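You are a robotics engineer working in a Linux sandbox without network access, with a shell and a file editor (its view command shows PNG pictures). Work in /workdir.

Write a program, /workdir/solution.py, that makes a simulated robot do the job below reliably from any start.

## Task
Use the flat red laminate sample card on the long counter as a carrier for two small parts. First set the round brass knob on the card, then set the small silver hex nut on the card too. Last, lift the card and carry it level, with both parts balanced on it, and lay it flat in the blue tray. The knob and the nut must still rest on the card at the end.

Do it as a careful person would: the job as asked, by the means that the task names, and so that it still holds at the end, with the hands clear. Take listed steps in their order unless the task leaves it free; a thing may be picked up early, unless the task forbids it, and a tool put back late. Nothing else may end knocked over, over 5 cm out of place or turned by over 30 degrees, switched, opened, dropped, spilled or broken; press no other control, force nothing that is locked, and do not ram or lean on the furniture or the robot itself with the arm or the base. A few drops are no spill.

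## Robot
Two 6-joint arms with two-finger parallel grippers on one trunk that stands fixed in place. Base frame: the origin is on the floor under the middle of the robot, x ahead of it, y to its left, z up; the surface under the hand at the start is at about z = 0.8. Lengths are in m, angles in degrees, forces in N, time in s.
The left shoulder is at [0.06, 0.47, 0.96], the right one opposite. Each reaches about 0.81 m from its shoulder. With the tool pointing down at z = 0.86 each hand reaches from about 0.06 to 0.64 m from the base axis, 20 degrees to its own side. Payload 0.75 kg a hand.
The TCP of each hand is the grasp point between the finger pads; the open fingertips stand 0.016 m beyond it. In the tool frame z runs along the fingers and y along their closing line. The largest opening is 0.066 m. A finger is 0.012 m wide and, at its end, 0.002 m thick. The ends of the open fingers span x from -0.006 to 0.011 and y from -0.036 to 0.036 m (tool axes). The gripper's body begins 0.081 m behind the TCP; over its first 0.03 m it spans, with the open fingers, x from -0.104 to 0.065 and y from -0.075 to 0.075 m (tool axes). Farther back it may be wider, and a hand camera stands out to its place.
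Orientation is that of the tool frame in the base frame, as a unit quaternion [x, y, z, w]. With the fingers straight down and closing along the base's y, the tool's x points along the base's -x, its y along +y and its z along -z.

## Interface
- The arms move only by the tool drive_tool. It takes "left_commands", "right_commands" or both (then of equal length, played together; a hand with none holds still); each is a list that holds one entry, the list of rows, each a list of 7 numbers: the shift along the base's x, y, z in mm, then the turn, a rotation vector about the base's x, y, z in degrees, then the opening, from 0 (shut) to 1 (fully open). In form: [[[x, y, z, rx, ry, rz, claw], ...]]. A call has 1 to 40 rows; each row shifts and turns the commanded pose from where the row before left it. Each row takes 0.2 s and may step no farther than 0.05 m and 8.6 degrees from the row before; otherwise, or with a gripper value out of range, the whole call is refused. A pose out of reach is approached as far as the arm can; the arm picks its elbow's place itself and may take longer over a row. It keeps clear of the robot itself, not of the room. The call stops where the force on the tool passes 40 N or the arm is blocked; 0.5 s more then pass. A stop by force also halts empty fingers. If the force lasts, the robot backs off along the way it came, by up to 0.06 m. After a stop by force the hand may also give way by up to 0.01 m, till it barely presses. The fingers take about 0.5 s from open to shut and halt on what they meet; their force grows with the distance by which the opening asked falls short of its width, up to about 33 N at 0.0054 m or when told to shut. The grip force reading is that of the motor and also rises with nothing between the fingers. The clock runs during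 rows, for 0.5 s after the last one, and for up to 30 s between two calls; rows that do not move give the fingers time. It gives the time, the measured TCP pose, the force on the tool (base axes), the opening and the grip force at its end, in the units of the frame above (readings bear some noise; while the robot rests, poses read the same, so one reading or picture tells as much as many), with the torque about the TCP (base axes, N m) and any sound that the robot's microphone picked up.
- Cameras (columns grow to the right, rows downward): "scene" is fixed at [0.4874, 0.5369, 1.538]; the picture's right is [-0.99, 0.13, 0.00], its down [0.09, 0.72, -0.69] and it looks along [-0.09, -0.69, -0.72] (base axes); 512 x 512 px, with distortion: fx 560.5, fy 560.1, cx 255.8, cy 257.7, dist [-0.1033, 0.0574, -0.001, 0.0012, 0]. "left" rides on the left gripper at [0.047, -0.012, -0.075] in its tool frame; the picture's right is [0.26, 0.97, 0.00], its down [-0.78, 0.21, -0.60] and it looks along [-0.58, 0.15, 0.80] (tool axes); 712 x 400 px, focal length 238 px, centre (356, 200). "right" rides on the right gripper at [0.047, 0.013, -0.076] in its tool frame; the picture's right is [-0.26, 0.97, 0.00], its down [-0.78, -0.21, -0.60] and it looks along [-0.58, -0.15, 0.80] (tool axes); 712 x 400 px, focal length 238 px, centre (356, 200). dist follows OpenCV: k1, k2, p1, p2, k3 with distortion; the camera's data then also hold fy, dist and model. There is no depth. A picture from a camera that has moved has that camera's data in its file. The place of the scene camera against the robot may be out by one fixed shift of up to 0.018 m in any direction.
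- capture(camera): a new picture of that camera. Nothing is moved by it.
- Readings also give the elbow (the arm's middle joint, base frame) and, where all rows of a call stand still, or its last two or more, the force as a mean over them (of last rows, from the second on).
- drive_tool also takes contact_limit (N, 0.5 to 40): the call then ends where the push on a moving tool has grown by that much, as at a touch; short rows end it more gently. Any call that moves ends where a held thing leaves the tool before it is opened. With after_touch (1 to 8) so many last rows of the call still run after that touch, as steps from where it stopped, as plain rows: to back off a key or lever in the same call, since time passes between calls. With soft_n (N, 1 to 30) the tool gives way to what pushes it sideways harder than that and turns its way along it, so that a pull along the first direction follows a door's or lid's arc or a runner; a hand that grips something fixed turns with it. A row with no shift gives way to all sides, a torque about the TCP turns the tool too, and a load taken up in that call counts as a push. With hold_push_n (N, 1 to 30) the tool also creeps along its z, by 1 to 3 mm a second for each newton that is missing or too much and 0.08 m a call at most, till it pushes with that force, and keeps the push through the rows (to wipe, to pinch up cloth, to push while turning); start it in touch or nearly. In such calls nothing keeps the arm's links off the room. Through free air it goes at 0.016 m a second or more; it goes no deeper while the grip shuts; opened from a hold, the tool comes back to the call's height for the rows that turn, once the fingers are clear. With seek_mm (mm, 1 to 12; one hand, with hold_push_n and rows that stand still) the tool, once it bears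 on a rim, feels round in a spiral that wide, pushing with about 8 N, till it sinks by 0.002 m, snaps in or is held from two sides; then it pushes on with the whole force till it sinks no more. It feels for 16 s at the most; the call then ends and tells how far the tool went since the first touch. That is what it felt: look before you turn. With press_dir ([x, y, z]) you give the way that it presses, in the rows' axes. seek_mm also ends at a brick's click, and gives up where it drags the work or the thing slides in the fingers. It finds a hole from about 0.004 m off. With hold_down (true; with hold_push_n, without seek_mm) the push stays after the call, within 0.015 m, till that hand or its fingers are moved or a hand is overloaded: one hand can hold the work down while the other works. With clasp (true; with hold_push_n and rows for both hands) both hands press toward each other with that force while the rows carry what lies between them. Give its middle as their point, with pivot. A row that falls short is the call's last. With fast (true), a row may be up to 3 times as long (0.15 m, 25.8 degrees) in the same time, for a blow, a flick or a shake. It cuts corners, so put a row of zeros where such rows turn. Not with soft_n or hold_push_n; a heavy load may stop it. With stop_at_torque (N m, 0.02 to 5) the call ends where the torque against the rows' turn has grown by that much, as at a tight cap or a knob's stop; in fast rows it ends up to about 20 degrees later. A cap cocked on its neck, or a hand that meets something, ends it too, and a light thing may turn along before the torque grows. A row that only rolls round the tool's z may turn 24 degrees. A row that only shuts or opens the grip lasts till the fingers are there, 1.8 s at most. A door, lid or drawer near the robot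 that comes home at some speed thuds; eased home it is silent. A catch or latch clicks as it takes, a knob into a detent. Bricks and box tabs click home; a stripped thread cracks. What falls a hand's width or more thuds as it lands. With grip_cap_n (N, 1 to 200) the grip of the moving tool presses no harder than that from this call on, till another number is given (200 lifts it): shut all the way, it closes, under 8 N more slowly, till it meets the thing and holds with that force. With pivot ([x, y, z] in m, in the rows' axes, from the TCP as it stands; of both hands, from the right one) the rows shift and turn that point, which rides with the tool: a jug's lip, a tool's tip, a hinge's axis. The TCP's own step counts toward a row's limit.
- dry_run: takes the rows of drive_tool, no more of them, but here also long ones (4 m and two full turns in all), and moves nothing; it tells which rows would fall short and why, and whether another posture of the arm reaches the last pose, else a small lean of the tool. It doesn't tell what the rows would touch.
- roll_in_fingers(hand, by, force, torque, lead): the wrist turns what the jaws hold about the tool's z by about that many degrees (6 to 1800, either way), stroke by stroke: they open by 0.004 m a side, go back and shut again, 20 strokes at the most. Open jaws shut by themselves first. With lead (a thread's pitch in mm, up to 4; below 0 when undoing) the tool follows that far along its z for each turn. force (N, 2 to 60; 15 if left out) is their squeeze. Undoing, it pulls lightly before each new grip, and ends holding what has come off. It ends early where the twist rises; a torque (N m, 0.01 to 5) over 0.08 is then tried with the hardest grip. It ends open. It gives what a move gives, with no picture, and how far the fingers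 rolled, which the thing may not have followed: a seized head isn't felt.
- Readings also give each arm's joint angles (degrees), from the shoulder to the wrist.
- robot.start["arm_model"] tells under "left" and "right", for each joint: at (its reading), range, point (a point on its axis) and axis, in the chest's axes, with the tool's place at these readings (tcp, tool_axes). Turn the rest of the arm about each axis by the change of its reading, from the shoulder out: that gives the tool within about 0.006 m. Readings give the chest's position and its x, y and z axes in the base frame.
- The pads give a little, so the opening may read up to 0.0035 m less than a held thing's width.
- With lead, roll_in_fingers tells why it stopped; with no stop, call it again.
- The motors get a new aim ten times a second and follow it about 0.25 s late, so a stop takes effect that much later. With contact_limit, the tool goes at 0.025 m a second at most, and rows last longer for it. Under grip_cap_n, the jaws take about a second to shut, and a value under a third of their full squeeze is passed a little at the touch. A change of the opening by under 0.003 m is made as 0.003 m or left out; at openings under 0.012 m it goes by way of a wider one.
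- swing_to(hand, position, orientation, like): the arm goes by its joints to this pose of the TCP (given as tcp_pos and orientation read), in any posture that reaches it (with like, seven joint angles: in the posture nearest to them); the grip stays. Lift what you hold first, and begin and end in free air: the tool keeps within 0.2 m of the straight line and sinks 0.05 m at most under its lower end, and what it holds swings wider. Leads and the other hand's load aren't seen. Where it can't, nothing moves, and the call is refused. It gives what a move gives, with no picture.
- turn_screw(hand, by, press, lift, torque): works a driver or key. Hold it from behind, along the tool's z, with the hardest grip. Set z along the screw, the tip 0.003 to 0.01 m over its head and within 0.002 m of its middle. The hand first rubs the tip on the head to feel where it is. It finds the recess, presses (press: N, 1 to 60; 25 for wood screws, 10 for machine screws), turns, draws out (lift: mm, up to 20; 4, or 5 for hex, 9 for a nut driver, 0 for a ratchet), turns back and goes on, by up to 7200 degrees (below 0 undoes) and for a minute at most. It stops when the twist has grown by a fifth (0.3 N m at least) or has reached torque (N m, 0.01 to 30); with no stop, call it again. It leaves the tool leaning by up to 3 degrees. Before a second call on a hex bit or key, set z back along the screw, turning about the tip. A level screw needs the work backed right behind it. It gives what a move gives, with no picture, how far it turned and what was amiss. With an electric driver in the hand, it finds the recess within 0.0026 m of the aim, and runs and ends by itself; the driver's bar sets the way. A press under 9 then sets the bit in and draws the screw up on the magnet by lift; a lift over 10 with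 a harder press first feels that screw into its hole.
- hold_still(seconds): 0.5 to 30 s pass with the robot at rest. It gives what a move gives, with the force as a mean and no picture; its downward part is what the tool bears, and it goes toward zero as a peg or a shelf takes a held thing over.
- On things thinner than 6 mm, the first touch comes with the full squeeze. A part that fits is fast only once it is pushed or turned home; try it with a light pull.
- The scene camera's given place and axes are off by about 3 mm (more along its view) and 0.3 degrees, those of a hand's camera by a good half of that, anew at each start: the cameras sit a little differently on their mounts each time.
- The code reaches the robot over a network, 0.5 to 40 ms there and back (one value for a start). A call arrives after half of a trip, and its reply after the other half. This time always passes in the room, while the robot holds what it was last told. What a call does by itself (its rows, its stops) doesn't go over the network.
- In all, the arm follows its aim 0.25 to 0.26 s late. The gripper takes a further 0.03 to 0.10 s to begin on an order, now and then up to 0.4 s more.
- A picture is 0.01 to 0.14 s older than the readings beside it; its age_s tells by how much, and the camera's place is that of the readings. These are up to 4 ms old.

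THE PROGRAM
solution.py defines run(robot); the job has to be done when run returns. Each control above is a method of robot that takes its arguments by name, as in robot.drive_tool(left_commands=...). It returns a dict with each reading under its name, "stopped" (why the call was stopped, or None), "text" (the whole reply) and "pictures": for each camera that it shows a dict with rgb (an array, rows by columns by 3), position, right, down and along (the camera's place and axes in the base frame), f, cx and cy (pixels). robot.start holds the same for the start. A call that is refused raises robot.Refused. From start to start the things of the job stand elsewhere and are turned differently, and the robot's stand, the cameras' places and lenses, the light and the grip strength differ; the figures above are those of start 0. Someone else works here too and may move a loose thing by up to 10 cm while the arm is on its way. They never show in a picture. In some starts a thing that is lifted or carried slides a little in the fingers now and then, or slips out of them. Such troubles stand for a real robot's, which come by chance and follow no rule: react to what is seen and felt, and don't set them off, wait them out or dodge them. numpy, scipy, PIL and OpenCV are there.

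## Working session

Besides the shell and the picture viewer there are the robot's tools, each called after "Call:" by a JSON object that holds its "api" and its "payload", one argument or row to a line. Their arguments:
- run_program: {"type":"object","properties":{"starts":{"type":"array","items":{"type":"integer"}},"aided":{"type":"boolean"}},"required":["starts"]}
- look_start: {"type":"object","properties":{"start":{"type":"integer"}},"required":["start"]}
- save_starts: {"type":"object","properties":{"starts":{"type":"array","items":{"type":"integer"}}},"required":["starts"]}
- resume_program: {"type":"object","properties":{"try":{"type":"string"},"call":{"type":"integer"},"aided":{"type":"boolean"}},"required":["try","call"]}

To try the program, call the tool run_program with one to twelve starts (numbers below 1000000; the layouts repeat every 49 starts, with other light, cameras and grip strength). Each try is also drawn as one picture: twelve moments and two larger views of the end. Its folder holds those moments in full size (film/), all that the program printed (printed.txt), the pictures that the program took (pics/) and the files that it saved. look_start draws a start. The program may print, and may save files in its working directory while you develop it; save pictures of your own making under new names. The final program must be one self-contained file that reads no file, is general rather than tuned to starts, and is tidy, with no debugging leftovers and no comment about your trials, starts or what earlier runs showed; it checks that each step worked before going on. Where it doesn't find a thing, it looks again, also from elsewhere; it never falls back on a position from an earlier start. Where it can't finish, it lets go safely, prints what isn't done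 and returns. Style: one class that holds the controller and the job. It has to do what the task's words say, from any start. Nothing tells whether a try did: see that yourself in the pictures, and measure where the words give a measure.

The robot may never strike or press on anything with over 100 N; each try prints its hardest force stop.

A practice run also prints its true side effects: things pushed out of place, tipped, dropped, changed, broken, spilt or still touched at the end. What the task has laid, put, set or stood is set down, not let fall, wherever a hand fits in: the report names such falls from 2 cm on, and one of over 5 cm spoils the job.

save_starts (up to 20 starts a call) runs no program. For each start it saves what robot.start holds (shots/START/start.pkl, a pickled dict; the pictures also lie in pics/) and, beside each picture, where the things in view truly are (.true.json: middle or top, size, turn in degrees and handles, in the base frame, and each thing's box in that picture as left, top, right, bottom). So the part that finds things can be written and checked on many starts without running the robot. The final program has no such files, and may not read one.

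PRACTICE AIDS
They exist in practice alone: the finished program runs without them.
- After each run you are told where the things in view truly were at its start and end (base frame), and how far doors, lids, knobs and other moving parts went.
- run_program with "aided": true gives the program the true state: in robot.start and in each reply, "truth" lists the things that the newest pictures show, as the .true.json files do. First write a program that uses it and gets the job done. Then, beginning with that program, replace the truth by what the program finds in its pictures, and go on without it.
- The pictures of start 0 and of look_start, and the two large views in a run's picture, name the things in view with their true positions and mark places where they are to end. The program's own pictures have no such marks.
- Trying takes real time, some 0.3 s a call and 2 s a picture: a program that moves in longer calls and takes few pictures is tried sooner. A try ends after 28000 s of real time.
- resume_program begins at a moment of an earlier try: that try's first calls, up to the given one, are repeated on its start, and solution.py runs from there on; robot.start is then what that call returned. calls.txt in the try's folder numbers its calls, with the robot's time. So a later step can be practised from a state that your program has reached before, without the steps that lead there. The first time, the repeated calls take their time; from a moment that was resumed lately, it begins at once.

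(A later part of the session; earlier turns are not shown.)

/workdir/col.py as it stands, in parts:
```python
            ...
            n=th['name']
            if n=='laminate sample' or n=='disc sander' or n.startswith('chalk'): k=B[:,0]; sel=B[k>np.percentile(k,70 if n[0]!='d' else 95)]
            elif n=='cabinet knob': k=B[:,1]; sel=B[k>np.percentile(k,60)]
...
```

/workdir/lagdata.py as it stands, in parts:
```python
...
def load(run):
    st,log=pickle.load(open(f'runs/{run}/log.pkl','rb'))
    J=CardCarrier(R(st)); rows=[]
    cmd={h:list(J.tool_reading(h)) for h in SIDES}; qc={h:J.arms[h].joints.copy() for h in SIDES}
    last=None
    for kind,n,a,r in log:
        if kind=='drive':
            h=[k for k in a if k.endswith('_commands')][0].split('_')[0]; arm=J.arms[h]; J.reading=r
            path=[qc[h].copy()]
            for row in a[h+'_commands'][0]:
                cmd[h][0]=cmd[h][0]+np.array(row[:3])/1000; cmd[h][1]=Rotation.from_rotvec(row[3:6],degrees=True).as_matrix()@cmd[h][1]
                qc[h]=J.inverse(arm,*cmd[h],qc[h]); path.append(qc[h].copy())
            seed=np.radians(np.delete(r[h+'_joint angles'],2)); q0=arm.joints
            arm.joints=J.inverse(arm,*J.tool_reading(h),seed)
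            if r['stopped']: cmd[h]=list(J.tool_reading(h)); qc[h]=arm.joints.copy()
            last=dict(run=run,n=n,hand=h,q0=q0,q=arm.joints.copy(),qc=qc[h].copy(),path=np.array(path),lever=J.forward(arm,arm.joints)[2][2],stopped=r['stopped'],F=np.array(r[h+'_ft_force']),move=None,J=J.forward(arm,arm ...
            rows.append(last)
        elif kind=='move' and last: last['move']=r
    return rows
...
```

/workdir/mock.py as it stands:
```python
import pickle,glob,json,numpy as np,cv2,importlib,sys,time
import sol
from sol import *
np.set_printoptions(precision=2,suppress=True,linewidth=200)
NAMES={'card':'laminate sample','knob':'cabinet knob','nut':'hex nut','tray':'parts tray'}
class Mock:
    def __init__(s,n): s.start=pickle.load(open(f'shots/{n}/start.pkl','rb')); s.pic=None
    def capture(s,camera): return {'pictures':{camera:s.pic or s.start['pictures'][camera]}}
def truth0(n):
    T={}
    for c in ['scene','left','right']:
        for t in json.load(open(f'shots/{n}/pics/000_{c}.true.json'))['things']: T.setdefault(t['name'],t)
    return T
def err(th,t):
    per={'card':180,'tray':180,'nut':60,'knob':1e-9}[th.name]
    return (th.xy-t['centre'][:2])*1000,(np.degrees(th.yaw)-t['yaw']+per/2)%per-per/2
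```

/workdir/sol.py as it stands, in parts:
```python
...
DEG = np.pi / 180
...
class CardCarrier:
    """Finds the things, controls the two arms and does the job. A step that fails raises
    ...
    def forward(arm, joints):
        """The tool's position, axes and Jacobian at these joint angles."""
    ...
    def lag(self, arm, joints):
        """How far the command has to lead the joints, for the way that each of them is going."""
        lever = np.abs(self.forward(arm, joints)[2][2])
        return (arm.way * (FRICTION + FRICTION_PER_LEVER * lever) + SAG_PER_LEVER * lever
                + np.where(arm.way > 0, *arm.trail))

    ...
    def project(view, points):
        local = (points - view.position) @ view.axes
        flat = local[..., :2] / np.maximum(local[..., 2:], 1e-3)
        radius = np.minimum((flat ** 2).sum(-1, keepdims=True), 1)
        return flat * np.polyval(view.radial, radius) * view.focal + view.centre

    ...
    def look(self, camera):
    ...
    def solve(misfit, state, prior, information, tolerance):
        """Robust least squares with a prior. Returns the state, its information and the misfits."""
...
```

```bash
cd /workdir && sed -i "s/J=J.forward(arm,arm.joints)\[2\])/J=J.forward(arm,arm.joints)[2],T=J.forward(arm,arm.joints)[1],reach=np.linalg.norm(J.forward(arm,arm.joints)[0]-WRIST*J.forward(arm,arm.joints)[1][:,2]-arm.shoulder))/" lagdata.py && python3 lagdata.py && cat > lagfit2.py <<'EOF'
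import pickle,numpy as np
from scipy.linalg import block_diag
np.set_printoptions(precision=2,suppress=True,linewidth=220,floatmode='fixed',sign='+')
A=pickle.load(open('/workdir/lag.pkl','rb'))
D=np.degrees
def H(r):
    w=r['move']['way']; L=r['lever']
    off=np.linalg.solve(r['J'],block_diag(np.eye(3)*1e-3,r['T']*np.pi/180))*180/np.pi
    ex=np.zeros((6,3)); ex[1,0]=w[1]*(abs(L[1])-.55); ex[1,1]=L[1]; ex[2,2]=L[2]
    return np.hstack([off,np.diag(w),ex])
for run,rows in A.items():
  for h in ('left','right'):
    R=[r for r in rows if r['hand']==h and r['move'] and r['move']['free'] and not r['stopped']]
    if len(R)<25 or run.endswith('19'): continue
    X=[];y=[];jj=[];rr=[]
    for r in R:
        ok=(np.abs(D(r['q']-r['q0']))>0.3)&(np.sign(r['q']-r['q0'])==r['move']['way'])
        X.append(H(r)[ok]); y.append(D(r['qc']-r['q'])[ok]); jj.append(np.arange(6)[ok]); rr.append(np.full(ok.sum(),r['reach']))
    X=np.vstack(X);y=np.concatenate(y);jj=np.concatenate(jj); rr=np.concatenate(rr)
    c=np.linalg.solve(X.T@X+1e-3*np.eye(15),X.T@y); res=y-X@c
    print(run,h[0],len(R),'off',c[:6],'fr',c[6:12],c[12:],'\n      sd',np.array([res[jj==j].std() for j in range(6)]),'near',np.array([res[(jj==j)&(rr<.55)].std() for j in range(6)]), 'maxreach %.3f'%rr.max())
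EOF
python3 lagfit2.py 2>/dev/null
```

```text
007_start3 r 88 off [+0.57 +0.38 -5.85 +0.32 +1.04 -0.16] fr [+0.19 +1.25 +0.48 +0.14 +0.16 +0.23] [+1.81 +2.55 +1.58] 
      sd [+0.10 +0.16 +0.26 +0.17 +0.22 +0.21] near [+0.10 +0.17 +0.24 +0.16 +0.22 +0.22] maxreach 0.571
008_start0 l 58 off [-0.39 +1.00 -9.16 -1.01 +0.82 -0.00] fr [+0.13 +1.28 +0.43 +0.12 +0.22 +0.15] [+1.67 +2.65 +0.99] 
      sd [+0.09 +0.15 +0.30 +0.27 +0.21 +0.28] near [+0.09 +0.16 +0.30 +0.27 +0.21 +0.29] maxreach 0.571
008_start0 r 41 off [+0.05 +0.14 -8.58 +1.02 +0.77 -0.10] fr [+0.12 +1.17 +0.39 +0.13 +0.17 +0.17] [+2.13 +2.59 +1.73] 
      sd [+0.11 +0.09 +0.19 +0.14 +0.18 +0.20] near [+0.11 +0.09 +0.19 +0.14 +0.18 +0.20] maxreach 0.570
008_start1 l 138 off [+0.22 -0.40 -8.26 -0.99 +0.56 -0.01] fr [+0.17 +1.18 +0.46 +0.13 +0.22 +0.11] [+1.54 +2.61 +0.89] 
      sd [+0.14 +0.19 +0.33 +0.34 +0.25 +0.42] near [+0.14 +0.19 +0.30 +0.34 +0.24 +0.42] maxreach 0.575
008_start10 r 56 off [-2.35 +1.57 -8.13 +0.54 +0.90 -0.31] fr [+0.10 +1.35 +0.44 -0.02 +0.19 +0.09] [+1.65 +2.85 +1.18] 
      sd [+0.14 +0.12 +0.50 +0.44 +0.26 +0.33] near [+0.13 +0.11 +0.47 +0.41 +0.23 +0.32] maxreach 0.583
008_start15 l 46 off [-0.53 -0.70 -8.04 -0.87 +0.74 -0.06] fr [+0.11 +1.26 +0.35 +0.07 +0.18 +0.17] [+1.46 +2.75 +1.28] 
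      sd [+0.11 +0.23 +0.42 +0.18 +0.31 +0.20] near [+0.11 +0.19 +0.28 +0.18 +0.26 +0.21] maxreach 0.592
008_start15 r 25 off [-0.08 +0.49 -5.72 +0.84 +0.68 +0.04] fr [+0.20 +1.43 +0.46 +0.06 +0.11 +0.22] [+2.93 +2.81 +1.01] 
      sd [+0.12 +0.19 +0.30 +0.20 +0.24 +0.22] near [+0.12 +0.19 +0.30 +0.20 +0.22 +0.24] maxreach 0.577
008_start18 l 30 off [-0.09 -0.44 -8.11 -0.68 +0.74 +0.00] fr [+0.12 +1.21 +0.38 +0.06 +0.18 +0.12] [+2.19 +2.84 +0.62] 
      sd [+0.10 +0.24 +0.37 +0.11 +0.30 +0.18] near [+0.09 +0.23 +0.31 +0.10 +0.27 +0.14] maxreach 0.583
008_start18 r 36 off [+0.44 -1.37 -7.43 +0.77 +0.89 +0.02] fr [+0.10 +1.34 +0.29 +0.04 +0.16 +0.21] [+2.07 +2.88 +1.39] 
      sd [+0.13 +0.16 +0.31 +0.14 +0.23 +0.24] near [+0.13 +0.15 +0.29 +0.15 +0.24 +0.25] maxreach 0.562
008_start2 r 52 off [-0.33 -1.06 -7.79 +0.81 +0.85 -0.03] fr [+0.14 +1.15 +0.29 +0.06 +0.13 +0.09] [+1.96 +2.57 +1.40] 
      sd [+0.09 +0.16 +0.23 +0.25 +0.21 +0.32] near [+0.09 +0.16 +0.20 +0.27 +0.19 +0.35] maxreach 0.574
008_start21 r 38 off [+0.06 -0.03 -6.48 +0.81 +0.59 -0.09] fr [+0.13 +1.16 +0.40 +0.16 +0.18 +0.19] [+2.33 +2.58 +1.22] 
      sd [+0.09 +0.17 +0.21 +0.21 +0.23 +0.26] near [+0.08 +0.14 +0.15 +0.21 +0.19 +0.28] maxreach 0.591
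008_start23 l 51 off [+0.51 -2.62 -6.28 -0.81 +0.33 -0.02] fr [+0.17 +1.30 +0.45 +0.13 +0.27 +0.17] [+1.86 +2.90 +0.20] 
      sd [+0.13 +0.19 +0.33 +0.28 +0.24 +0.30] near [+0.13 +0.18 +0.28 +0.25 +0.22 +0.30] maxreach 0.591
008_start25 l 80 off [+0.98 -1.29 -5.71 -0.55 +0.74 +0.11] fr [+0.16 +1.21 +0.48 +0.09 +0.24 +0.15] [+1.27 +2.76 +0.91] 
      sd [+0.12 +0.17 +0.32 +0.21 +0.26 +0.25] near [+0.13 +0.14 +0.29 +0.21 +0.24 +0.27] maxreach 0.586
008_start25 r 41 off [+0.72 +2.57 -6.50 +0.99 +0.38 +0.06] fr [+0.12 +1.25 +0.30 +0.08 +0.18 +0.17] [+2.04 +2.91 +0.35] 
      sd [+0.12 +0.23 +0.44 +0.16 +0.34 +0.21] near [+0.13 +0.17 +0.32 +0.15 +0.26 +0.19] maxreach 0.590
008_start44 l 52 off [+0.06 -1.45 -9.67 -1.04 +0.73 +0.03] fr [+0.20 +1.27 +0.42 +0.11 +0.17 +0.20] [+2.06 +2.80 +0.97] 
      sd [+0.11 +0.16 +0.29 +0.18 +0.24 +0.23] near [+0.11 +0.16 +0.30 +0.18 +0.24 +0.23] maxreach 0.572
008_start44 r 40 off [-0.01 +0.24 -6.94 +0.72 +0.89 +0.03] fr [+0.15 +1.19 +0.33 +0.07 +0.21 +0.19] [+2.16 +2.57 +0.94] 
      sd [+0.09 +0.13 +0.19 +0.16 +0.23 +0.21] near [+0.09 +0.13 +0.20 +0.16 +0.23 +0.22] maxreach 0.551
008_start9 r 78 off [-0.09 +1.05 -6.19 +0.81 +0.62 +0.09] fr [+0.16 +1.26 +0.44 +0.11 +0.22 +0.11] [+1.81 +2.57 +1.67] 
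      sd [+0.12 +0.18 +0.35 +0.22 +0.26 +0.29] near [+0.13 +0.18 +0.30 +0.23 +0.24 +0.29] maxreach 0.582
```

```bash
cd /workdir && cat > lagfit3.py <<'EOF'
from mock import *
from lagdata import R as RR
A=pickle.load(open('/workdir/lag.pkl','rb'))
D=np.degrees
X=[];y=[];jj=[];info=[]
for run,rows in A.items():
  if run.endswith('19'): continue
  st,_=pickle.load(open(f'runs/{run}/log.pkl','rb')); J=CardCarrier(RR(st))
  for h in ('left','right'):
    arm=J.arms[h]; p0,T0,J0=J.forward(arm,arm.joints); L0=J0[2]
    R=[r for r in rows if r['hand']==h and r['move'] and r['move']['free'] and not r['stopped']]
    for i,r in enumerate(R):
        w=r['move']['way']; L=r['lever']
        ok=(np.abs(D(r['q']-r['q0']))>0.3)&(np.sign(r['q']-r['q0'])==w)
        M=np.linalg.solve(r['J'],block_diag(np.eye(3),r['T']@T0.T)@J0)   # start joint lag -> my bookkeeping error
        ex=np.zeros((6,5)); ex[1,0]=w[1]*abs(L[1]); ex[1,1]=L[1]; ex[2,2]=L[2]; ex[2,3]=w[2]*abs(L[2]); ex[4,4]=L[4]
        Hh=np.hstack([-M[:,1:3],-M[:,1:2]*L0[1],np.diag(w),ex])
        sp=np.abs(D(r['path'][-2]-r['path'][-3]))
        for j in np.arange(6)[ok]: X.append(Hh[j]); y.append(D(r['qc']-r['q'])[j]); jj.append(j); info.append((w[j],sp[j],abs(D(r['q']-r['q0'])[j]),len(r['path']),hash(run+h)%100000,L0[1]))
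X=np.array(X);y=np.array(y);jj=np.array(jj);info=np.array(info)
for drop in ([],[2,12,13]):
    k=[i for i in range(X.shape[1]) if i not in drop]
    W=np.ones(len(y))
    for _ in range(5):
        c=np.linalg.lstsq(X[:,k]*W[:,None],y*W,rcond=None)[0]; res=y-X[:,k]@c; W=1/np.sqrt(1+(res/.3)**2)
    print(c,'sd',np.array([res[jj==j].std() for j in range(6)]))
print('L0',np.unique(info[:,5]))
for j in (1,2,4):
    for lo,hi in ((0,.3),(.3,.6),(.6,1),(1,2),(2,4),(4,20)):
        m=(jj==j)&(info[:,1]>=lo)&(info[:,1]<hi)
        print(j,lo,hi,m.sum(),'res*way %.2f sd %.2f'%((res*info[:,0])[m].mean(),(res*info[:,0])[m].std()))
EOF
python3 lagfit3.py
```

```text
[ 0.25 -0.34  2.58  0.15  0.15  0.42  0.09  0.19  0.17  1.98  2.62  1.44 -0.01  0.9 ] sd [0.13 0.2  0.4  0.3  0.29 0.3 ]
[-0.79 -0.37  0.15  0.09  0.43  0.1   0.19  0.17  2.1   2.58  1.48] sd [0.13 0.24 0.42 0.31 0.31 0.32]
L0 [-0.5  -0.5  -0.5  -0.48 -0.47 -0.47 -0.47 -0.45 -0.45 -0.44 -0.44 -0.44 -0.43 -0.43 -0.41 -0.4  -0.4  -0.4  -0.4  -0.4  -0.39 -0.38 -0.37 -0.35]
1 0 0.3 124 res*way -0.03 sd 0.24
1 0.3 0.6 147 res*way 0.08 sd 0.24
1 0.6 1 98 res*way 0.00 sd 0.25
1 1 2 266 res*way 0.01 sd 0.21
1 2 4 241 res*way -0.04 sd 0.23
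1 4 20 81 res*way 0.06 sd 0.27
2 0 0.3 156 res*way -0.17 sd 0.36
2 0.3 0.6 152 res*way -0.05 sd 0.36
2 0.6 1 97 res*way -0.03 sd 0.38
2 1 2 188 res*way 0.03 sd 0.35
2 2 4 202 res*way 0.07 sd 0.45
2 4 20 112 res*way 0.10 sd 0.52
4 0 0.3 58 res*way -0.08 sd 0.29
4 0.3 0.6 167 res*way -0.04 sd 0.31
4 0.6 1 157 res*way 0.01 sd 0.29
4 1 2 230 res*way 0.01 sd 0.28
4 2 4 236 res*way 0.03 sd 0.32
4 4 20 52 res*way -0.02 sd 0.36
```

```bash
cd /workdir && sed -n '9,48p' runs/008_start19/printed.txt | cut -c1-200; grep -n "Looking again" runs/008_*/printed.txt | cut -c1-150 | grep -v "start1/\|start0/"
```

```text
  8 see s tray ok=True [ 391.9 -378.7] y55 b0.800 s1.85 c0.95 x0.0 err[-5.1 -2.7] 
TRANSFER knob None card[ 306. -147.  803.]y154t0 knob[438. 123. 813.]y36t0 nut[505. -75. 803.]y-37t0
  9 t18 l go [283.7 -83.9 957.4][-75.  30.] e[-2.5  0.4  1.1][-0.3 -0.3] F[-8.6 19.7 -3.6] w65.9 
  10 t19 l go [ 290.8 -110.7  892.6][-75.  30.] e[-5.2  0.9 -0.4][-0.6  0.3] F[-7.8 21.2  0. ] w65.9 
  11 see l card ok=True [ 303.7 -150.1] y153 b0.800 s1.43 c0.89 x0.9 err[-2.3 -3.1] z[-0.2 -0.5 -0.3  2.1 -0.   0.3]
TAKE knob left cost 1.1
  12 t20 l go [285.2 -89.8 943.3][-75.  30.] e[-0.5  0.9 -5.4][-0.4 -0.6] F[  9.2 -22.9  -0.9] w65.9 
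  13 t23 l go [416.3 183.8 973.4][-75.  30.] e[ 0.9  3.1 -0.3][ 0.8 -1.1] F[12.6 -9.  -0.8] w65.9 
  14 t25 l go [423.5 157.  908.6][-75.  30.] e[-8.2  3.9 -6. ][-0.1 -1.4] F[ 3.5 -1.3  7. ] w65.9 
  16 see l knob ok=True [442.2 107. ] y13 b0.800 s1.33 c0.47 x0.5 err[  4.2 -16. ] z[-0.1 -0.5 -0.1  1.5  0.3  0.8]
  17 t28 l go [439.  120.5 848.4][-77.  30.] e[ 5.8 -2.8 15.1][-0.  1.] F[-14.1  13.5  12.4] w40.0 
  18 see l knob ok=True [439.1 116.5] y-1 b0.800 s1.51 c0.81 x0.4 err[ 1.1 -6.5] z[-0.  -0.3 -0.1  1.8 -0.2  0.6]
  19 t29 l go [435.8 130.  848.4][-75.9  30. ] e[ 1.6 -6.1 14.3][-0.1  1.8] F[ 15.4 -12.4   5.8] w40.0 
  20 see l knob ok=True [440.5 115.6] y2 b0.800 s1.48 c0.80 x0.3 err[ 2.5 -7.4] z[-0.  -0.2 -0.1  2.1 -0.6  0.2]
   STOP 21 stopped in row 3 (left hand): the force on the tool passed its limit at 40 N (the readings are from after the stop); the commanded pose is now the measured one || clock: 30.3 left_tcp_pos: 
   STOP 22 stopped in row 4 (left hand): the force on the tool passed its limit at 45 N (the readings are from after the stop); the commanded pose is now the measured one || clock: 31.5 left_tcp_pos: 
   STOP 23 stopped in row 5 (left hand): the force on the tool passed its limit at 40 N (the readings are from after the stop); the commanded pose is now the measured one || clock: 33.0 left_tcp_pos: 
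  23 t33 l go [440.5 115.6 824. ][-73.  30.] e[12.6  3.1 40.5][1.1 3. ] F[-3.3  3.6 -3.1] w40.0 
  GRIP w40.0 f0.0 card[ 306. -147.  803.]y154t0 knob[438. 123. 813.]y36t0 nut[505. -75. 803.]y-37t0
Looking again: the left arm is blocked.
  24 t35 l go [440.8 156.6 945.9][-71.9  33. ] e[ 4.2 -0.7 -9.1][ 0.8 -0.4] F[ 0.4 -0.1 -9.4] w40.0 
  25 t38 l go [ 120.  220. 1020.][-70.   0.] e[ 1.8 -9.   4.1][-0.7  1.4] F[  1.2  -0.9 -10.1] w40.0 
  26 see s tray ok=True [ 392.6 -379.5] y55 b0.800 s1.89 c0.94 x0.0 err[-4.4 -3.5] 
  26 see s card ok=True [ 301.1 -148.9] y153 b0.800 s1.69 c0.72 x0.0 err[-4.9 -1.9] 
TRANSFER knob None card[ 306. -147.  803.]y154t0 knob[438. 123. 813.]y36t0 nut[505. -75. 803.]y-37t0
  27 t42 l go [283.7 -83.9 957.4][-75.  30.] e[  5.2   0.7 -12.4][ 1.1 -0.2] F[-9.6 19.3 -2. ] w40.0 
  28 t44 l go [ 290.9 -110.7  892.6][-75.  30.] e[ 2.1 -0.6  0.1][0.1 0.3] F[-9.  21.3 -0.5] w40.0 
  29 see l card ok=True [ 302.3 -151. ] y153 b0.800 s1.53 c0.85 x0.4 err[-3.7 -4. ] z[-0.1 -0.5 -0.1  2.3 -0.3  0.4]
TAKE knob left cost 1.1
  30 t45 l go [285.3 -89.7 943.3][-75.  30.] e[0.5 0.1 5.5][-0.2  0.6] F[  9.2 -22.5   0.1] w40.0 
  31 t48 l go [417.1 183.  973.4][-75.  30.] e[-3.1 -2.7  3.4][0.3 0.7] F[14.2 -9.2  0.5] w40.0 
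  32 t50 l go [424.2 156.3 908.6][-75.  30.] e[-1.   1.2 -3.1][-0.2 -0.5] F[ 1.4 -0.6  5.7] w40.0 
  33 see l knob ok=True [438.8 100.6] y-4 b0.800 s1.17 c0.35 x0.1 err[  0.8 -22.4] z[-0.1 -0.4 -0.1  2.3 -0.2  0.6]
   STOP 34 stopped in row 5 (left hand): the force on the tool passed its limit at 40 N (the readings are from after the stop); the commanded pose is now the measured one || clock: 51.4 left_tcp_pos: 
  35 t52 l go [436.2 114.3 848.4][-79.2  30. ] e[ 5.3  2.2 14.5][0.2 1.2] F[-15.7  14.3  15.5] w40.0 
  36 see l knob ok=True [440.2 114.3] y-0 b0.800 s1.49 c0.81 x0.4 err[ 2.2 -8.7] z[-0.1 -0.2 -0.   2.6 -0.7  0.2]
  37 t54 l go [436.8 127.7 848.4][-75.4  30. ] e[ 3.7 -2.8 13. ][-0.4  1.2] F[ 16.  -13.8   7.4] w40.0 
  38 see l knob ok=True [441.  113.3] y0 b0.800 s1.50 c0.81 x0.2 err[ 3.  -9.7] z[-0.1 -0.2 -0.   2.9 -0.9  0. ]
   STOP 39 stopped in row 4 (left hand): the force on the tool passed its limit at 40 N (the readings are from after the stop); the commanded pose is now the measured one || clock: 54.8 left_tcp_pos: 
  40 t56 l go [441.  113.3 824. ][-74.8  30. ] e[-13.2  -5.4  -7.1][-0.6 -0.4] F[ 2.8 -8.5  5.5] w40.0 
runs/008_start10/printed.txt:61:Looking again: the nut is not where it was.
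runs/008_start10/printed.txt:133:Looking again: the card slipped out of the fingers.
runs/008_start19/printed.txt:28:Looking again: the left arm is blocked.
runs/008_start19/printed.txt:52:Looking again: the fingers missed the knob.
runs/008_start25/printed.txt:139:Looking again: the fingers missed the nut.
runs/008_start25/printed.txt:177:Looking again: the fingers missed the nut.
runs/008_start9/printed.txt:96:Looking again: the fingers missed the nut.
```

View /workdir/runs/008_start19/film.png

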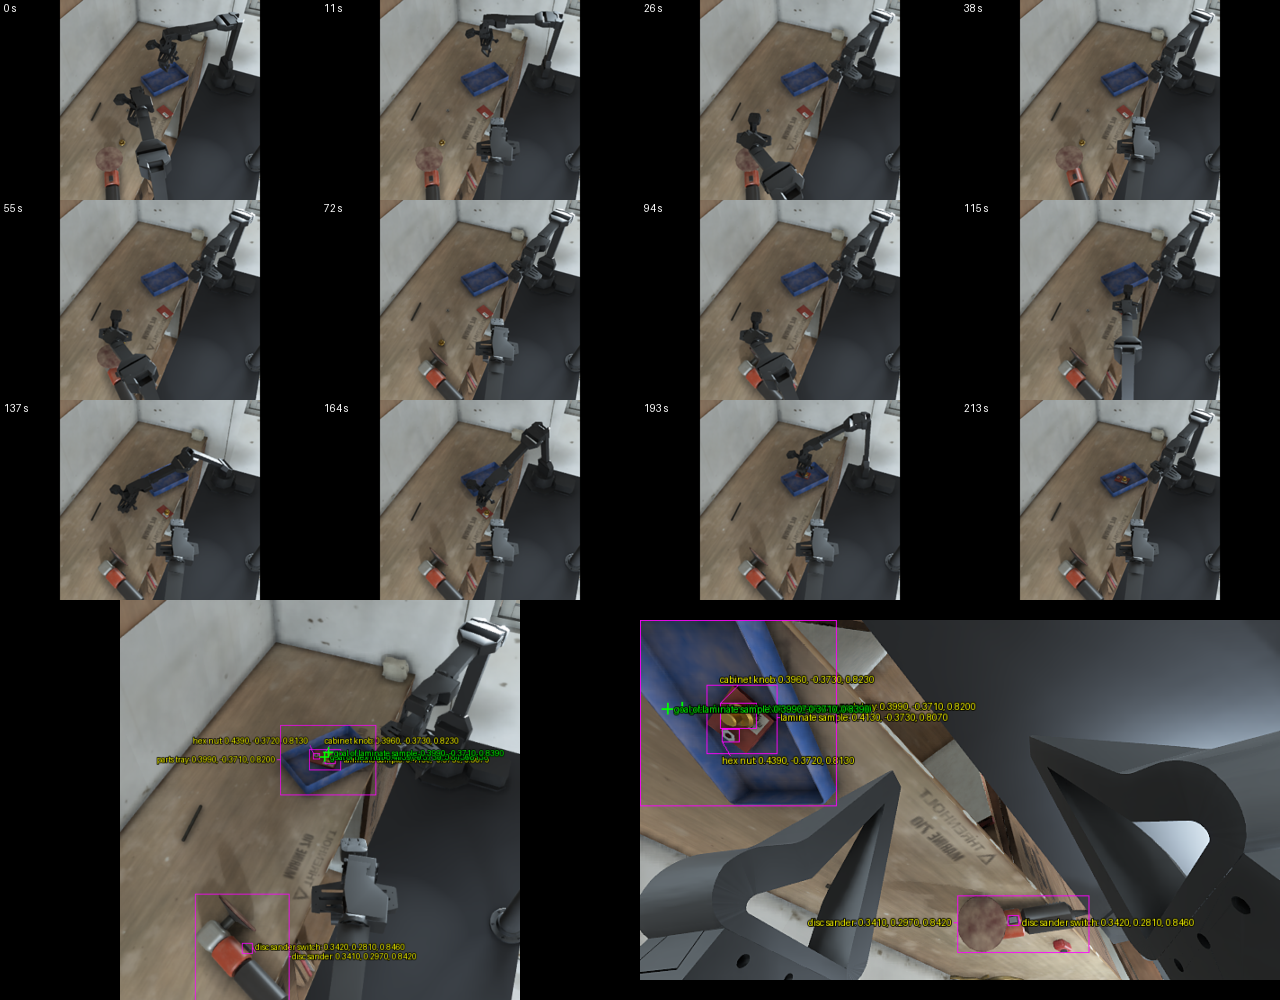

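```bash
cd /workdir && sed -n '54,64p;120,142p' runs/008_start10/printed.txt | cut -c1-200; python3 - <<'EOF'
import pickle
st,log=pickle.load(open('/workdir/runs/008_start10/log.pkl','rb'))
for k,n,a,r in log:
    if k=='drive' and r['stopped']: print(n,r['text'][:400])
    if k=='drive' and ('sound' in r['text'] or 'thud' in r['text']): print(n,[l for l in r['text'].split('\n') if 'sound' in l or 'thud' in l])
EOF
```

```text
  46 t68 r go [336.9 -64.3 970. ][60.  0.] e[-0.8  1.5 -3.1][-0.6  0.1] F[-13.3 -19.4  -6.6] w26.8 
  47 t70 r go [332.7 -71.6 900. ][60.  0.] e[-1.4 -2.9 -3. ][-0.2 -0.5] F[3.5 3.  6. ] w26.8 
  48 see r card ok=True [322.2 -74.1] y27 b0.800 s1.52 c0.92 x0.1 err[-11.8   4.9] z[-0.4 -0.4 -0.3  4.   2.4  0.2]
  48 see r knob ok=True [334.4 -65.3] y0 b0.806 s1.42 c0.59 x0.0 err[-10.6   5.7] z[-0.4 -0.4 -0.3  4.   2.4  0.2]
TAKE nut right cost 0.2
  49 t72 r go [ 353.4 -143.   900. ][77.2  0. ] e[0.7 1.1 0.3][ 0.3 -0.2] F[12.6 15.5 -2.4] w26.8 
  GRIP w33.8 f0.1 card[334. -79. 803.]y28t0 knob[345. -71. 819.]y53t0 nut[546.   3. 803.]y-76t0
Looking again: the nut is not where it was.
  52 t75 r go [ 354.4 -138.3  940. ][77.2  0. ] e[1.1 0.9 3.9][0.4 0.2] F[ 1.8  0.2 -7.6] w33.8 
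  53 t77 r go [ 120. -220. 1020.][70.  0.] e[-0.2 -0.9  1.3][-0.2  0.5] F[ 4.3 14.1  3.1] w33.8 
  54 see s tray ok=True [ 510.8 -238. ] y74 b0.800 s1.92 c0.98 x0.0 err[-3.2  6. ] 
  102 t145 r tc [326.6 -69.1 799. ][26.7  0. ] e[1.8 1.8 3.8][-0.2  0.6] F[ 5.3  6.9 13.2] w65.5 
  TOUCH 2.8 card[334. -80. 803.]y29t0 knob[346. -72. 819.]y53t0 nut[308. -91. 809.]y-97t0
  103 see r card ok=True [324.3 -71.2] y27 b0.800 s1.30 c0.62 x0.1 err[-9.7  8.8] z[-0.5 -0.4 -0.4  4.9  1.7  0. ]
  GRIP w53.8 f31.7 card[331. -75. 803.]y28t0 knob[343. -68. 819.]y53t0 nut[306. -87. 810.]y-97t0
  105 t150 r go [326.6 -69.1 853. ][26.7  0. ] e[ 2.4 -1.7 -0.6][-0.6  0. ] F[ 0.1  0.8 -9.9] w53.8 card[335. -83. 853.]y28t1
  106 t152 r go [ 372.7 -111.3  853. ][27.5  0. ] e[-0.6  1.4  0.2][-0.2  0.1] F[ 6.6  8.7 -6.2] w53.8 card[ 377. -123.  853.]y29t1
  107 t154 r go [ 418.7 -153.5  853. ][28.3  0. ] e[ 1.1 -0.7  0.3][-0.2 -0.4] F[-11.   -8.5   0.1] w53.8 card[ 424. -168.  847.]y30t3
  108 t156 r go [ 464.8 -195.7  853. ][29.2  0. ] e[-0.4 -0.3 -0.4][ 0.2 -0. ] F[-17.1 -11.1  -0.5] w53.8 card[ 467. -211.  846.]y31t3
  109 t158 r go [ 510.8 -238.   853. ][30.  0.] e[-0.2  0.2  0.4][-0.4  0. ] F[-20.9 -10.5  -1.4] w53.8 card[ 513. -253.  846.]y32t3
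  110 see s tray ok=True [ 510.8 -238.2] y74 b0.800 s1.67 c0.90 x0.0 err[-3.2  5.8] 
  111 t160 r go [ 510.8 -238.2  818. ][30.  0.] e[-0.5 -0.6 -0.3][ 0.3 -0. ] F[4.9 1.3 4.5] w53.8 card[ 512. -254.  811.]y32t3
   STOP 112 stopped in row 3 (right hand): the held thing left the tool; the commanded pose is now the measured one || clock: 161.4 left_tcp_pos: [0.1231, 0.2075, 1.0431] left_orientation: [0.564, 0.8
  112 t161 r go [ 510.8 -238.2  813. ][30.  0.] e[-0.8  2.2  1.5][0.4 0. ] F[-1.5 -1.   1.2] w30.2 card[ 516. -260.  807.]y31t0
Looking again: the card slipped out of the fingers.
  114 t166 r go [ 510.  -235.9  844.5][30.4  0. ] e[5.3 3.  4. ][0.2 0.6] F[-0.4 -1.8 -9.1] w42.1 
  115 t168 r go [ 519.8 -230.2  940. ][30.4  0. ] e[3.1 1.4 2.5][0.  0.5] F[-24.6 -11.3  -7.3] w42.1 
  116 t172 r go [ 120. -220. 1020.][70.  0.] e[ 4.6  3.6 10.5][-0.2  1.6] F[ 5.1 12.4  3.5] w42.1 
  117 see s tray ok=True [ 511.2 -238.6] y74 b0.800 s1.81 c0.97 x0.0 err[-2.8  6.4] 
  117 see s card ok=True [ 512.5 -255.7] y30 b0.804 s1.49 c0.72 x0.0 err[-3.5  5.3] 
TRANSFER card None card[ 516. -261.  807.]y31t0 knob[ 523. -245.  823.]y56t0 nut[ 491. -273.  813.]y-94t0
  118 t176 r go [ 530.2 -245.5  974. ][30.  0.] e[-2.2  5.6 -5.1][ 0.5 -0.2] F[-24.7 -11.5  -8.1] w42.1 
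  119 t178 r go [ 522.9 -249.7  904. ][30.  0.] e[-1.4 -0.1 -3.8][-0.6 -0.7] F[4.2 2.7 2.9] w42.1 
  120 see r card ok=True [ 504.8 -247.5] y29 b0.804 s1.36 c0.80 x0.6 err[-11.2  13.5] z[-0.6 -0.1 -0.2  5.1  2.1 -0. ]
112 clock: 161.4
left_tcp_pos: [0.1231, 0.2075, 1.0431]
left_orientation: [0.564, 0.826, -0.026, 0.007]
left_ft_force: [-1.8, 2.2, -2.6]
left_wrist_torque: [-0.27, -0.19, 0.0]
left_width: 0.0268
left_finger_force: 0.1
left_joint angles: [75.1, -18.3, 0.0, 112.3, 1.8, 83.6, 6.3]
left_elbow: [0.0499, 0.5072, 1.2629]
right_tcp_pos: [0.5214, -0.2416, 0.8257]
right_orientation: [-0.284, 0.958, -0.035, 0.01
```

```bash
cd /workdir && cat > t8.py <<'EOF'
from mock import *
ims=[]
for n in range(49):
    m=Mock(n); J=CardCarrier(m); T=truth0(n)
    v=J.look('scene'); im=np.uint8(v.rgb[...,::-1]).copy()
    s=T.get('disc sander')
    if s is None: print(n,'no sander'); c=np.array([.45,.4])
    else: c=np.array(s['centre'][:2])+0.092*np.array([np.cos(np.radians(-58)),np.sin(np.radians(-58))])
    if n==0: print(s)
    a=np.arange(0,360,30)*DEG
    P=J.project(v,np.c_[c+0.061*np.c_[np.cos(a),np.sin(a)],np.full(12,.916)])
    mk=im.copy(); mk[v.masks['card']]=(255,0,255)
    for p in P: cv2.circle(im,tuple(np.int32(p)),1,(0,255,0),-1)
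    ctr=np.int32(P.mean(0)); pad=lambda x:cv2.copyMakeBorder(x,400,400,400,400,0)
    crop=lambda x:pad(x)[np.clip(ctr[1]+320,0,1100):,np.clip(ctr[0]+320,0,1100):][:160,:160]
    t=cv2.resize(np.hstack([crop(im),crop(mk)]),(220,110)); cv2.putText(t,str(n),(2,12),0,.45,(0,255,255)); ims.append(t)
cv2.imwrite('/tmp/m.png',np.vstack([np.hstack(ims[i:i+7]) for i in range(0,49,7)]))
EOF
python3 t8.py
```

```text
{'name': 'disc sander', 'centre': [0.423, 0.386, 0.856], 'size': [0.291, 0.122, 0.112], 'yaw': -58.0, 'tilt': 4, 'foot_top_z': [0.796, 0.916], 'box': [190, 452, 303, 518]}
23 no sander
29 no sander
```

View /tmp/m.png

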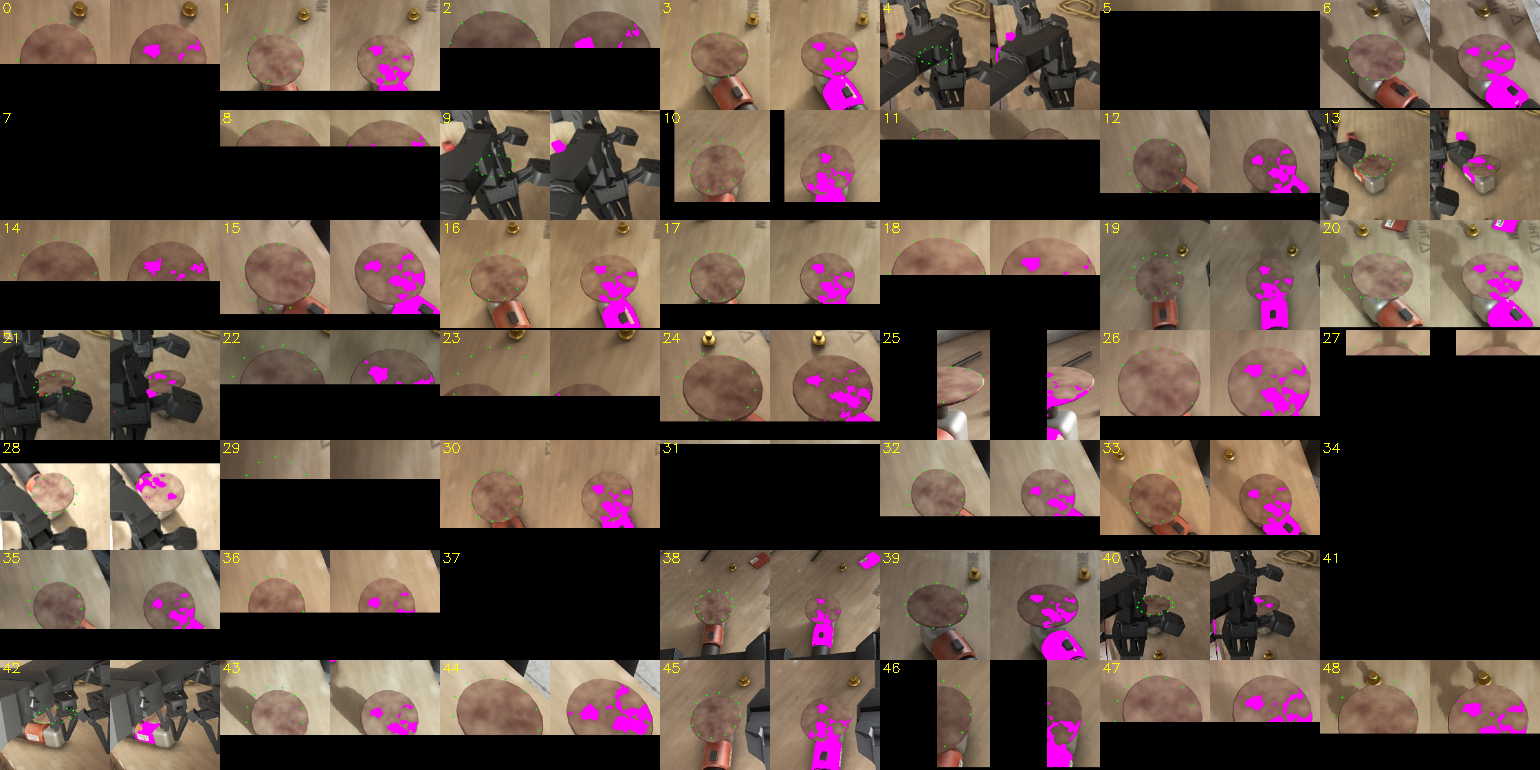

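```bash
cd /workdir && cat > slides.py <<'EOF'
import re,glob,sys,numpy as np
for f in sorted(glob.glob(sys.argv[1])):
    out=[];cur=None
    for l in open(f):
        if 'GRIP' in l: cur=[]; out.append(cur)
        m=re.match(r'\s+(\d+) t\d+ \w (go) \[(.*?)\]\[(.*?)\] e\[(.*?)\].* (card|knob|nut)\[(.*?)\]y(-?\d+)t(\d+)',l)
        if m and cur is not None:
            g=lambda i:np.array(m.group(i).split(),float)
            if not cur: cur.append(m.group(6)+'@'+m.group(1))
            cur.append('%d/%s'%(round(g(7)[2]-g(3)[2]-g(5)[2]),m.group(9)))
    print(f.split('/')[1],' | '.join(' '.join(c) for c in out if c))
EOF
python3 slides.py 'runs/00[78]_*/printed.txt'
```

```text
007_start3 knob@84 1/0 1/1 2/1 2/1 2/2 0/1 1/0 | nut@119 2/1 1/1 2/1 2/1 2/1 | card@147 1/0 0/0 1/0 0/0 0/0 1/0 0/0 1/0
008_start0 knob@23 0/1 0/1 0/1 0/1 0/1 0/1 | nut@59 1/2 2/2 2/2 1/1 0/0 0/0 0/0
008_start1 knob@25 1/1 2/1 4/1 5/2 6/2 0/2 0/1
008_start10 knob@23 1/0 1/0 1/1 0/0 0/1 | nut@74 1/0 0/9 0/10 1/10 1/10 -1/10 0/10 | card@105 1/1 0/1 -6/3 -7/3 -7/3 -7/3 -8/0 | card@142 1/0 1/0 1/1 1/1
008_start15 card@23 1/1 -2/1 -3/0 -2/0 -2/1 -2/0 | knob@47 -2/4 -2/3 -3/3 -2/4 -5/2 -4/3 -5/3 | nut@84 2/0 2/0 3/1 3/1 1/1 1/1 | card@123 1/1 1/0 -2/3 -2/3 -2/2 -2/2 -2/2 -2/2
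008_start18 card@25 1/1 0/1 1/1 1/1 1/1 1/1 | knob@52 -1/1 0/0 0/0 -3/0 -2/1 | nut@86 2/1 1/1 1/0 1/1 1/1 | card@114 0/1 0/0 0/0 1/1 1/0 1/0 2/1 1/1
008_start19 knob@63 0/1 0/1 1/1 3/1 3/1 4/2 0/3 0/2 | nut@99 1/1 1/0 2/0 1/1 1/0 1/1 | card@129 1/1 1/1 0/1 -1/1 0/2 0/1 0/1
008_start2 card@24 0/0 0/1 1/1 1/1 1/1 1/0 | knob@53 1/0 2/1 3/0 2/1 2/1 | nut@89 2/0 2/1 1/0 2/1 1/1 3/1 2/1 | card@120 1/1 0/0 0/0 1/0 1/1 1/1 1/1
008_start21 knob@23 1/1 1/0 1/1 1/1 0/1 -1/0 | nut@62 2/0 2/1 3/1 3/0 3/0 1/1 0/1 | card@92 0/2 0/0 0/1 0/1 0/1 -1/1 -1/0 -1/1
008_start23 card@29 1/1 0/0 0/1 1/0 1/1 | knob@55 -2/1 -2/0 -2/1 -2/1 -2/1 -4/1 -4/1 | nut@90 1/1 1/1 0/1 0/0 0/1 0/1 1/1 2/1 | card@122 1/1 1/1 0/1 0/1 -1/1 -1/1
008_start25 knob@27 0/0 -1/0 0/0 0/0 0/0 -2/2 -3/2 | card@55 0/0 0/0 0/1 0/1 0/1 0/1 | knob@85 1/1 1/0 0/1 0/0 | nut@179 2/1 1/0 2/1 2/1 3/1 2/1 2/0 | card@212 1/0 1/1 0/0 0/0 0/1 0/1
008_start44 knob@30 1/0 1/1 1/0 0/1 0/1
008_start9 card@24 1/1 1/1 1/2 0/1 0/1 0/2 0/1 | knob@56 -1/0 -1/2 -1/2 -2/1 -3/1 | nut@111 2/1 1/1 1/2 0/3 0/3 2/3 2/2 | card@138 1/0 2/1 2/1 2/0 0/6 0/6 0/6
```

```bash
cd /workdir && sed -n '131,139p;170,177p' runs/008_start25/printed.txt | cut -c1-150; sed -n '89,96p' runs/008_start9/printed.txt | cut -c1-150; sed -n '1,16p' runs/008_start10/printed.txt | cut -c1-150; grep -h TOUCH runs/008*/printed.txt | awk '{printf "%s ",$2}'
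```

```text
  113 see l nut ok=True [621.1 121.7] y27 b0.800 s1.18 c0.94 x0.5 err[ 2.1 -6.3] z[-0.4 -0.  -0.2  1.9 -0.4 -1.6]
  114 t162 l go [621.1 121.7 814. ][-33.2  30. ] e[-1.   1.5 -4.2][-0.1  0. ] F[-21.8  15.3   3.3] w33.8 
  115 t163 l go [621.1 121.7 809. ][-33.2  30. ] e[-1.   1.  -5.5][ 0.  -0.6] F[ 4.4 -2.   4.1] w33.8 
  116 t164 l tc [621.1 121.7 807. ][-33.2  30. ] e[-1.8  0.5  1.7][-0.1 -0.2] F[ 24.9 -15.2  -6.3] w33.8 
  117 t165 l tc [621.1 121.7 805. ][-33.2  30. ] e[ 1.6 -2.   7. ][-0.1  0.7] F[-25.2  14.1   2.7] w33.8 
  TOUCH 12.0 card[365.   4. 803.]y-93t0 knob[364. -12. 819.]y-135t0 nut[619. 128. 803.]y-4t0
  118 see l nut ok=True [620.2 122.3] y27 b0.800 s1.18 c0.99 x0.2 err[ 1.2 -5.7] z[-0.4  0.1 -0.2  1.8 -0.3 -1.8]
  GRIP w0.0 f22.6 card[365.   4. 803.]y-93t0 knob[364. -12. 819.]y-135t0 nut[619. 128. 803.]y-4t0
Looking again: the fingers missed the nut.
  144 t210 l go [620.5 122.4 834.3][-33.1  30. ] e[ 3.8 -1.8  8.7][-0.1  1.2] F[-3.5  2.3 -9.2] w33.8 
  145 t211 l go [619.6 123.7 814. ][-34.  30.] e[-5.1  3.6 -9.1][-0.1 -1.6] F[ 7.  -5.6  4.2] w33.8 
  146 t212 l go [619.6 123.7 809. ][-34.  30.] e[-1.6  1.  -4.7][ 0.1 -0.5] F[-16.8   9.9   3.1] w33.8 
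  147 t213 l tc [619.6 123.7 807. ][-34.  30.] e[ 2.  -1.5  4.7][0.2 0.7] F[-1.8  2.8 -7.3] w33.8 
  TOUCH 11.7 card[365.   4. 803.]y-93t0 knob[364. -12. 819.]y-135t0 nut[619. 128. 803.]y-4t0
  148 see l nut ok=True [619.4 124. ] y25 b0.800 s1.20 c0.97 x0.1 err[ 0.4 -4. ] z[-0.5  0.  -0.4  1.8  0.5 -2.8]
  GRIP w0.0 f22.7 card[365.   4. 803.]y-93t0 knob[364. -12. 819.]y-135t0 nut[619. 128. 803.]y-4t0
Looking again: the fingers missed the nut.
  80 see r nut ok=True [585.2 -65.2] y17 b0.800 s1.19 c0.98 x0.2 err[15.2 -8.2] z[ 0.4  0.4 -0.5 -3.5 -2.7  0.6]
  81 t113 r go [585.2 -65.2 814. ][16.8 35. ] e[-0.6  2.8 -0.7][0.2 0.6] F[-19.1 -16.3   3. ] w34.0 
  82 t114 r go [585.2 -65.2 809. ][16.8 35. ] e[-3.1 -0.4 -7.6][ 0.5 -0.4] F[4.5 4.8 5.6] w34.0 
  83 t115 r tc [585.2 -65.2 807. ][16.8 35. ] e[3.  1.1 4. ][-0.2  0.2] F[-17.4 -15.4   1.3] w34.0 
  TOUCH 11.0 card[ 378. -120.  803.]y-90t0 knob[ 380. -134.  819.]y-114t0 nut[570. -57. 803.]y166t0
  84 see r nut ok=True [585.6 -65.7] y17 b0.800 s1.15 c1.00 x0.0 err[15.6 -8.7] z[ 0.3  0.3 -0.5 -3.5 -2.7  0.5]
  GRIP w0.0 f25.1 card[ 378. -120.  803.]y-90t0 knob[ 380. -134.  819.]y-114t0 nut[570. -57. 803.]y166t0
Looking again: the fingers missed the nut.
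  1 t3 l go [ 120.  220. 1020.][-70.   0.] e[ 1.2  0.6 10.7][-0.1  0.2] F[  5.8 -13.    3.5] w66.1 
  2 t6 r go [ 120. -220. 1020.][70.  0.] e[ 0.5 -1.8  5.4][-0.2  0.6] F[ 4.1 12.8  6.9] w66.1 
  3 see s tray ok=True [ 509.4 -243.3] y74 b0.800 s1.92 c0.99 x0.0 err[-4.6  0.7] 
  3 see s card ok=True [330.2 -77.9] y28 b0.800 s1.14 c0.38 x0.0 err[-3.8  1.1] 
  4 t10 r go [ 471.5 -262.4 1021.6][26.8  7.5] e[0.4 0.9 1.1][ 0.2 -0.1] F[-16.9  -7.1  -8.9] w66.1 
  5 t11 r go [ 471.5 -262.4 1021.6][26.8  7.5] e[-0.5  2.4 -1.7][ 0.2 -0. ] F[19.3  8.6  6.9] w66.1 
  6 see r tray ok=True [ 510.8 -237.9] y73 b0.800 s1.60 c0.71 x1.4 err[-3.2  6.1] z[-0.3 -0.2 -0.1  3.1  1.2  0.2]
  7 t14 r go [ 120. -220. 1020.][70.  0.] e[-0.1 -0.4  1. ][-0.2  0.2] F[ 4.6 13.8  3.2] w66.1 
  8 see s tray ok=True [ 509.4 -243.2] y74 b0.800 s1.89 c0.99 x0.0 err[-4.6  0.8] 
TRANSFER knob None card[334. -79. 803.]y28t0 knob[347.  23. 813.]y54t0 nut[546.   3. 803.]y-76t0
  9 t17 r go [326.9 -80.7 971. ][60. 10.] e[-1.4 -0.5  0.2][0.3 0. ] F[-11.5 -14.4  -4.1] w66.1 
  10 t19 r go [328.8 -77.4 900.6][60. 10.] e[-0.8 -2.3 -0.5][0.1 0. ] F[0.3 2.  5.9] w66.1 
  11 see r card ok=True [324.1 -72.8] y26 b0.800 s1.58 c0.80 x0.9 err[-9.9  6.2] z[-0.4 -0.5 -0.2  3.8  1.9  0.3]
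TAKE knob right cost 0.1
  12 t20 r go [327.7 -79.3 940.8][60. 10.] e[-2.   1.4 -2.9][ 0.5 -0.4] F[-0.3 -1.2 -9.5] w66.1 
  13 t22 r go [341.2  19.1 987. ][60. 10.] e[ 1.   0.2 -2.3][-0.4 -0. ] F[-14.6 -26.1  -9.3] w66.1 
-3.2 2.1 6.2 10.8 -2.9 -3.1 2.8 5.6 2.8 2.3 2.6 2.0 2.9 11.7 0.0 0.8 2.9 2.5 2.4 4.5 2.1 3.3 4.3 1.1 2.2 2.1 9.2 2.2 4.1 2.1 1.7 2.5 1.7 2.7 4.5 0.5 1.2 2.8 2.1 -2.5 1.3 2.8 3.0 3.9 3.0 2.6 0.7 2.6 2.3 2.7 4.3 12.3 2.4 2.6 -3.3 12.0 14.3 11.7 2.0 1.7 2.0 3.0 -3.2 1.7 3.5 -1.0 11.0 1.1 11.1 1.4 2.6 
```

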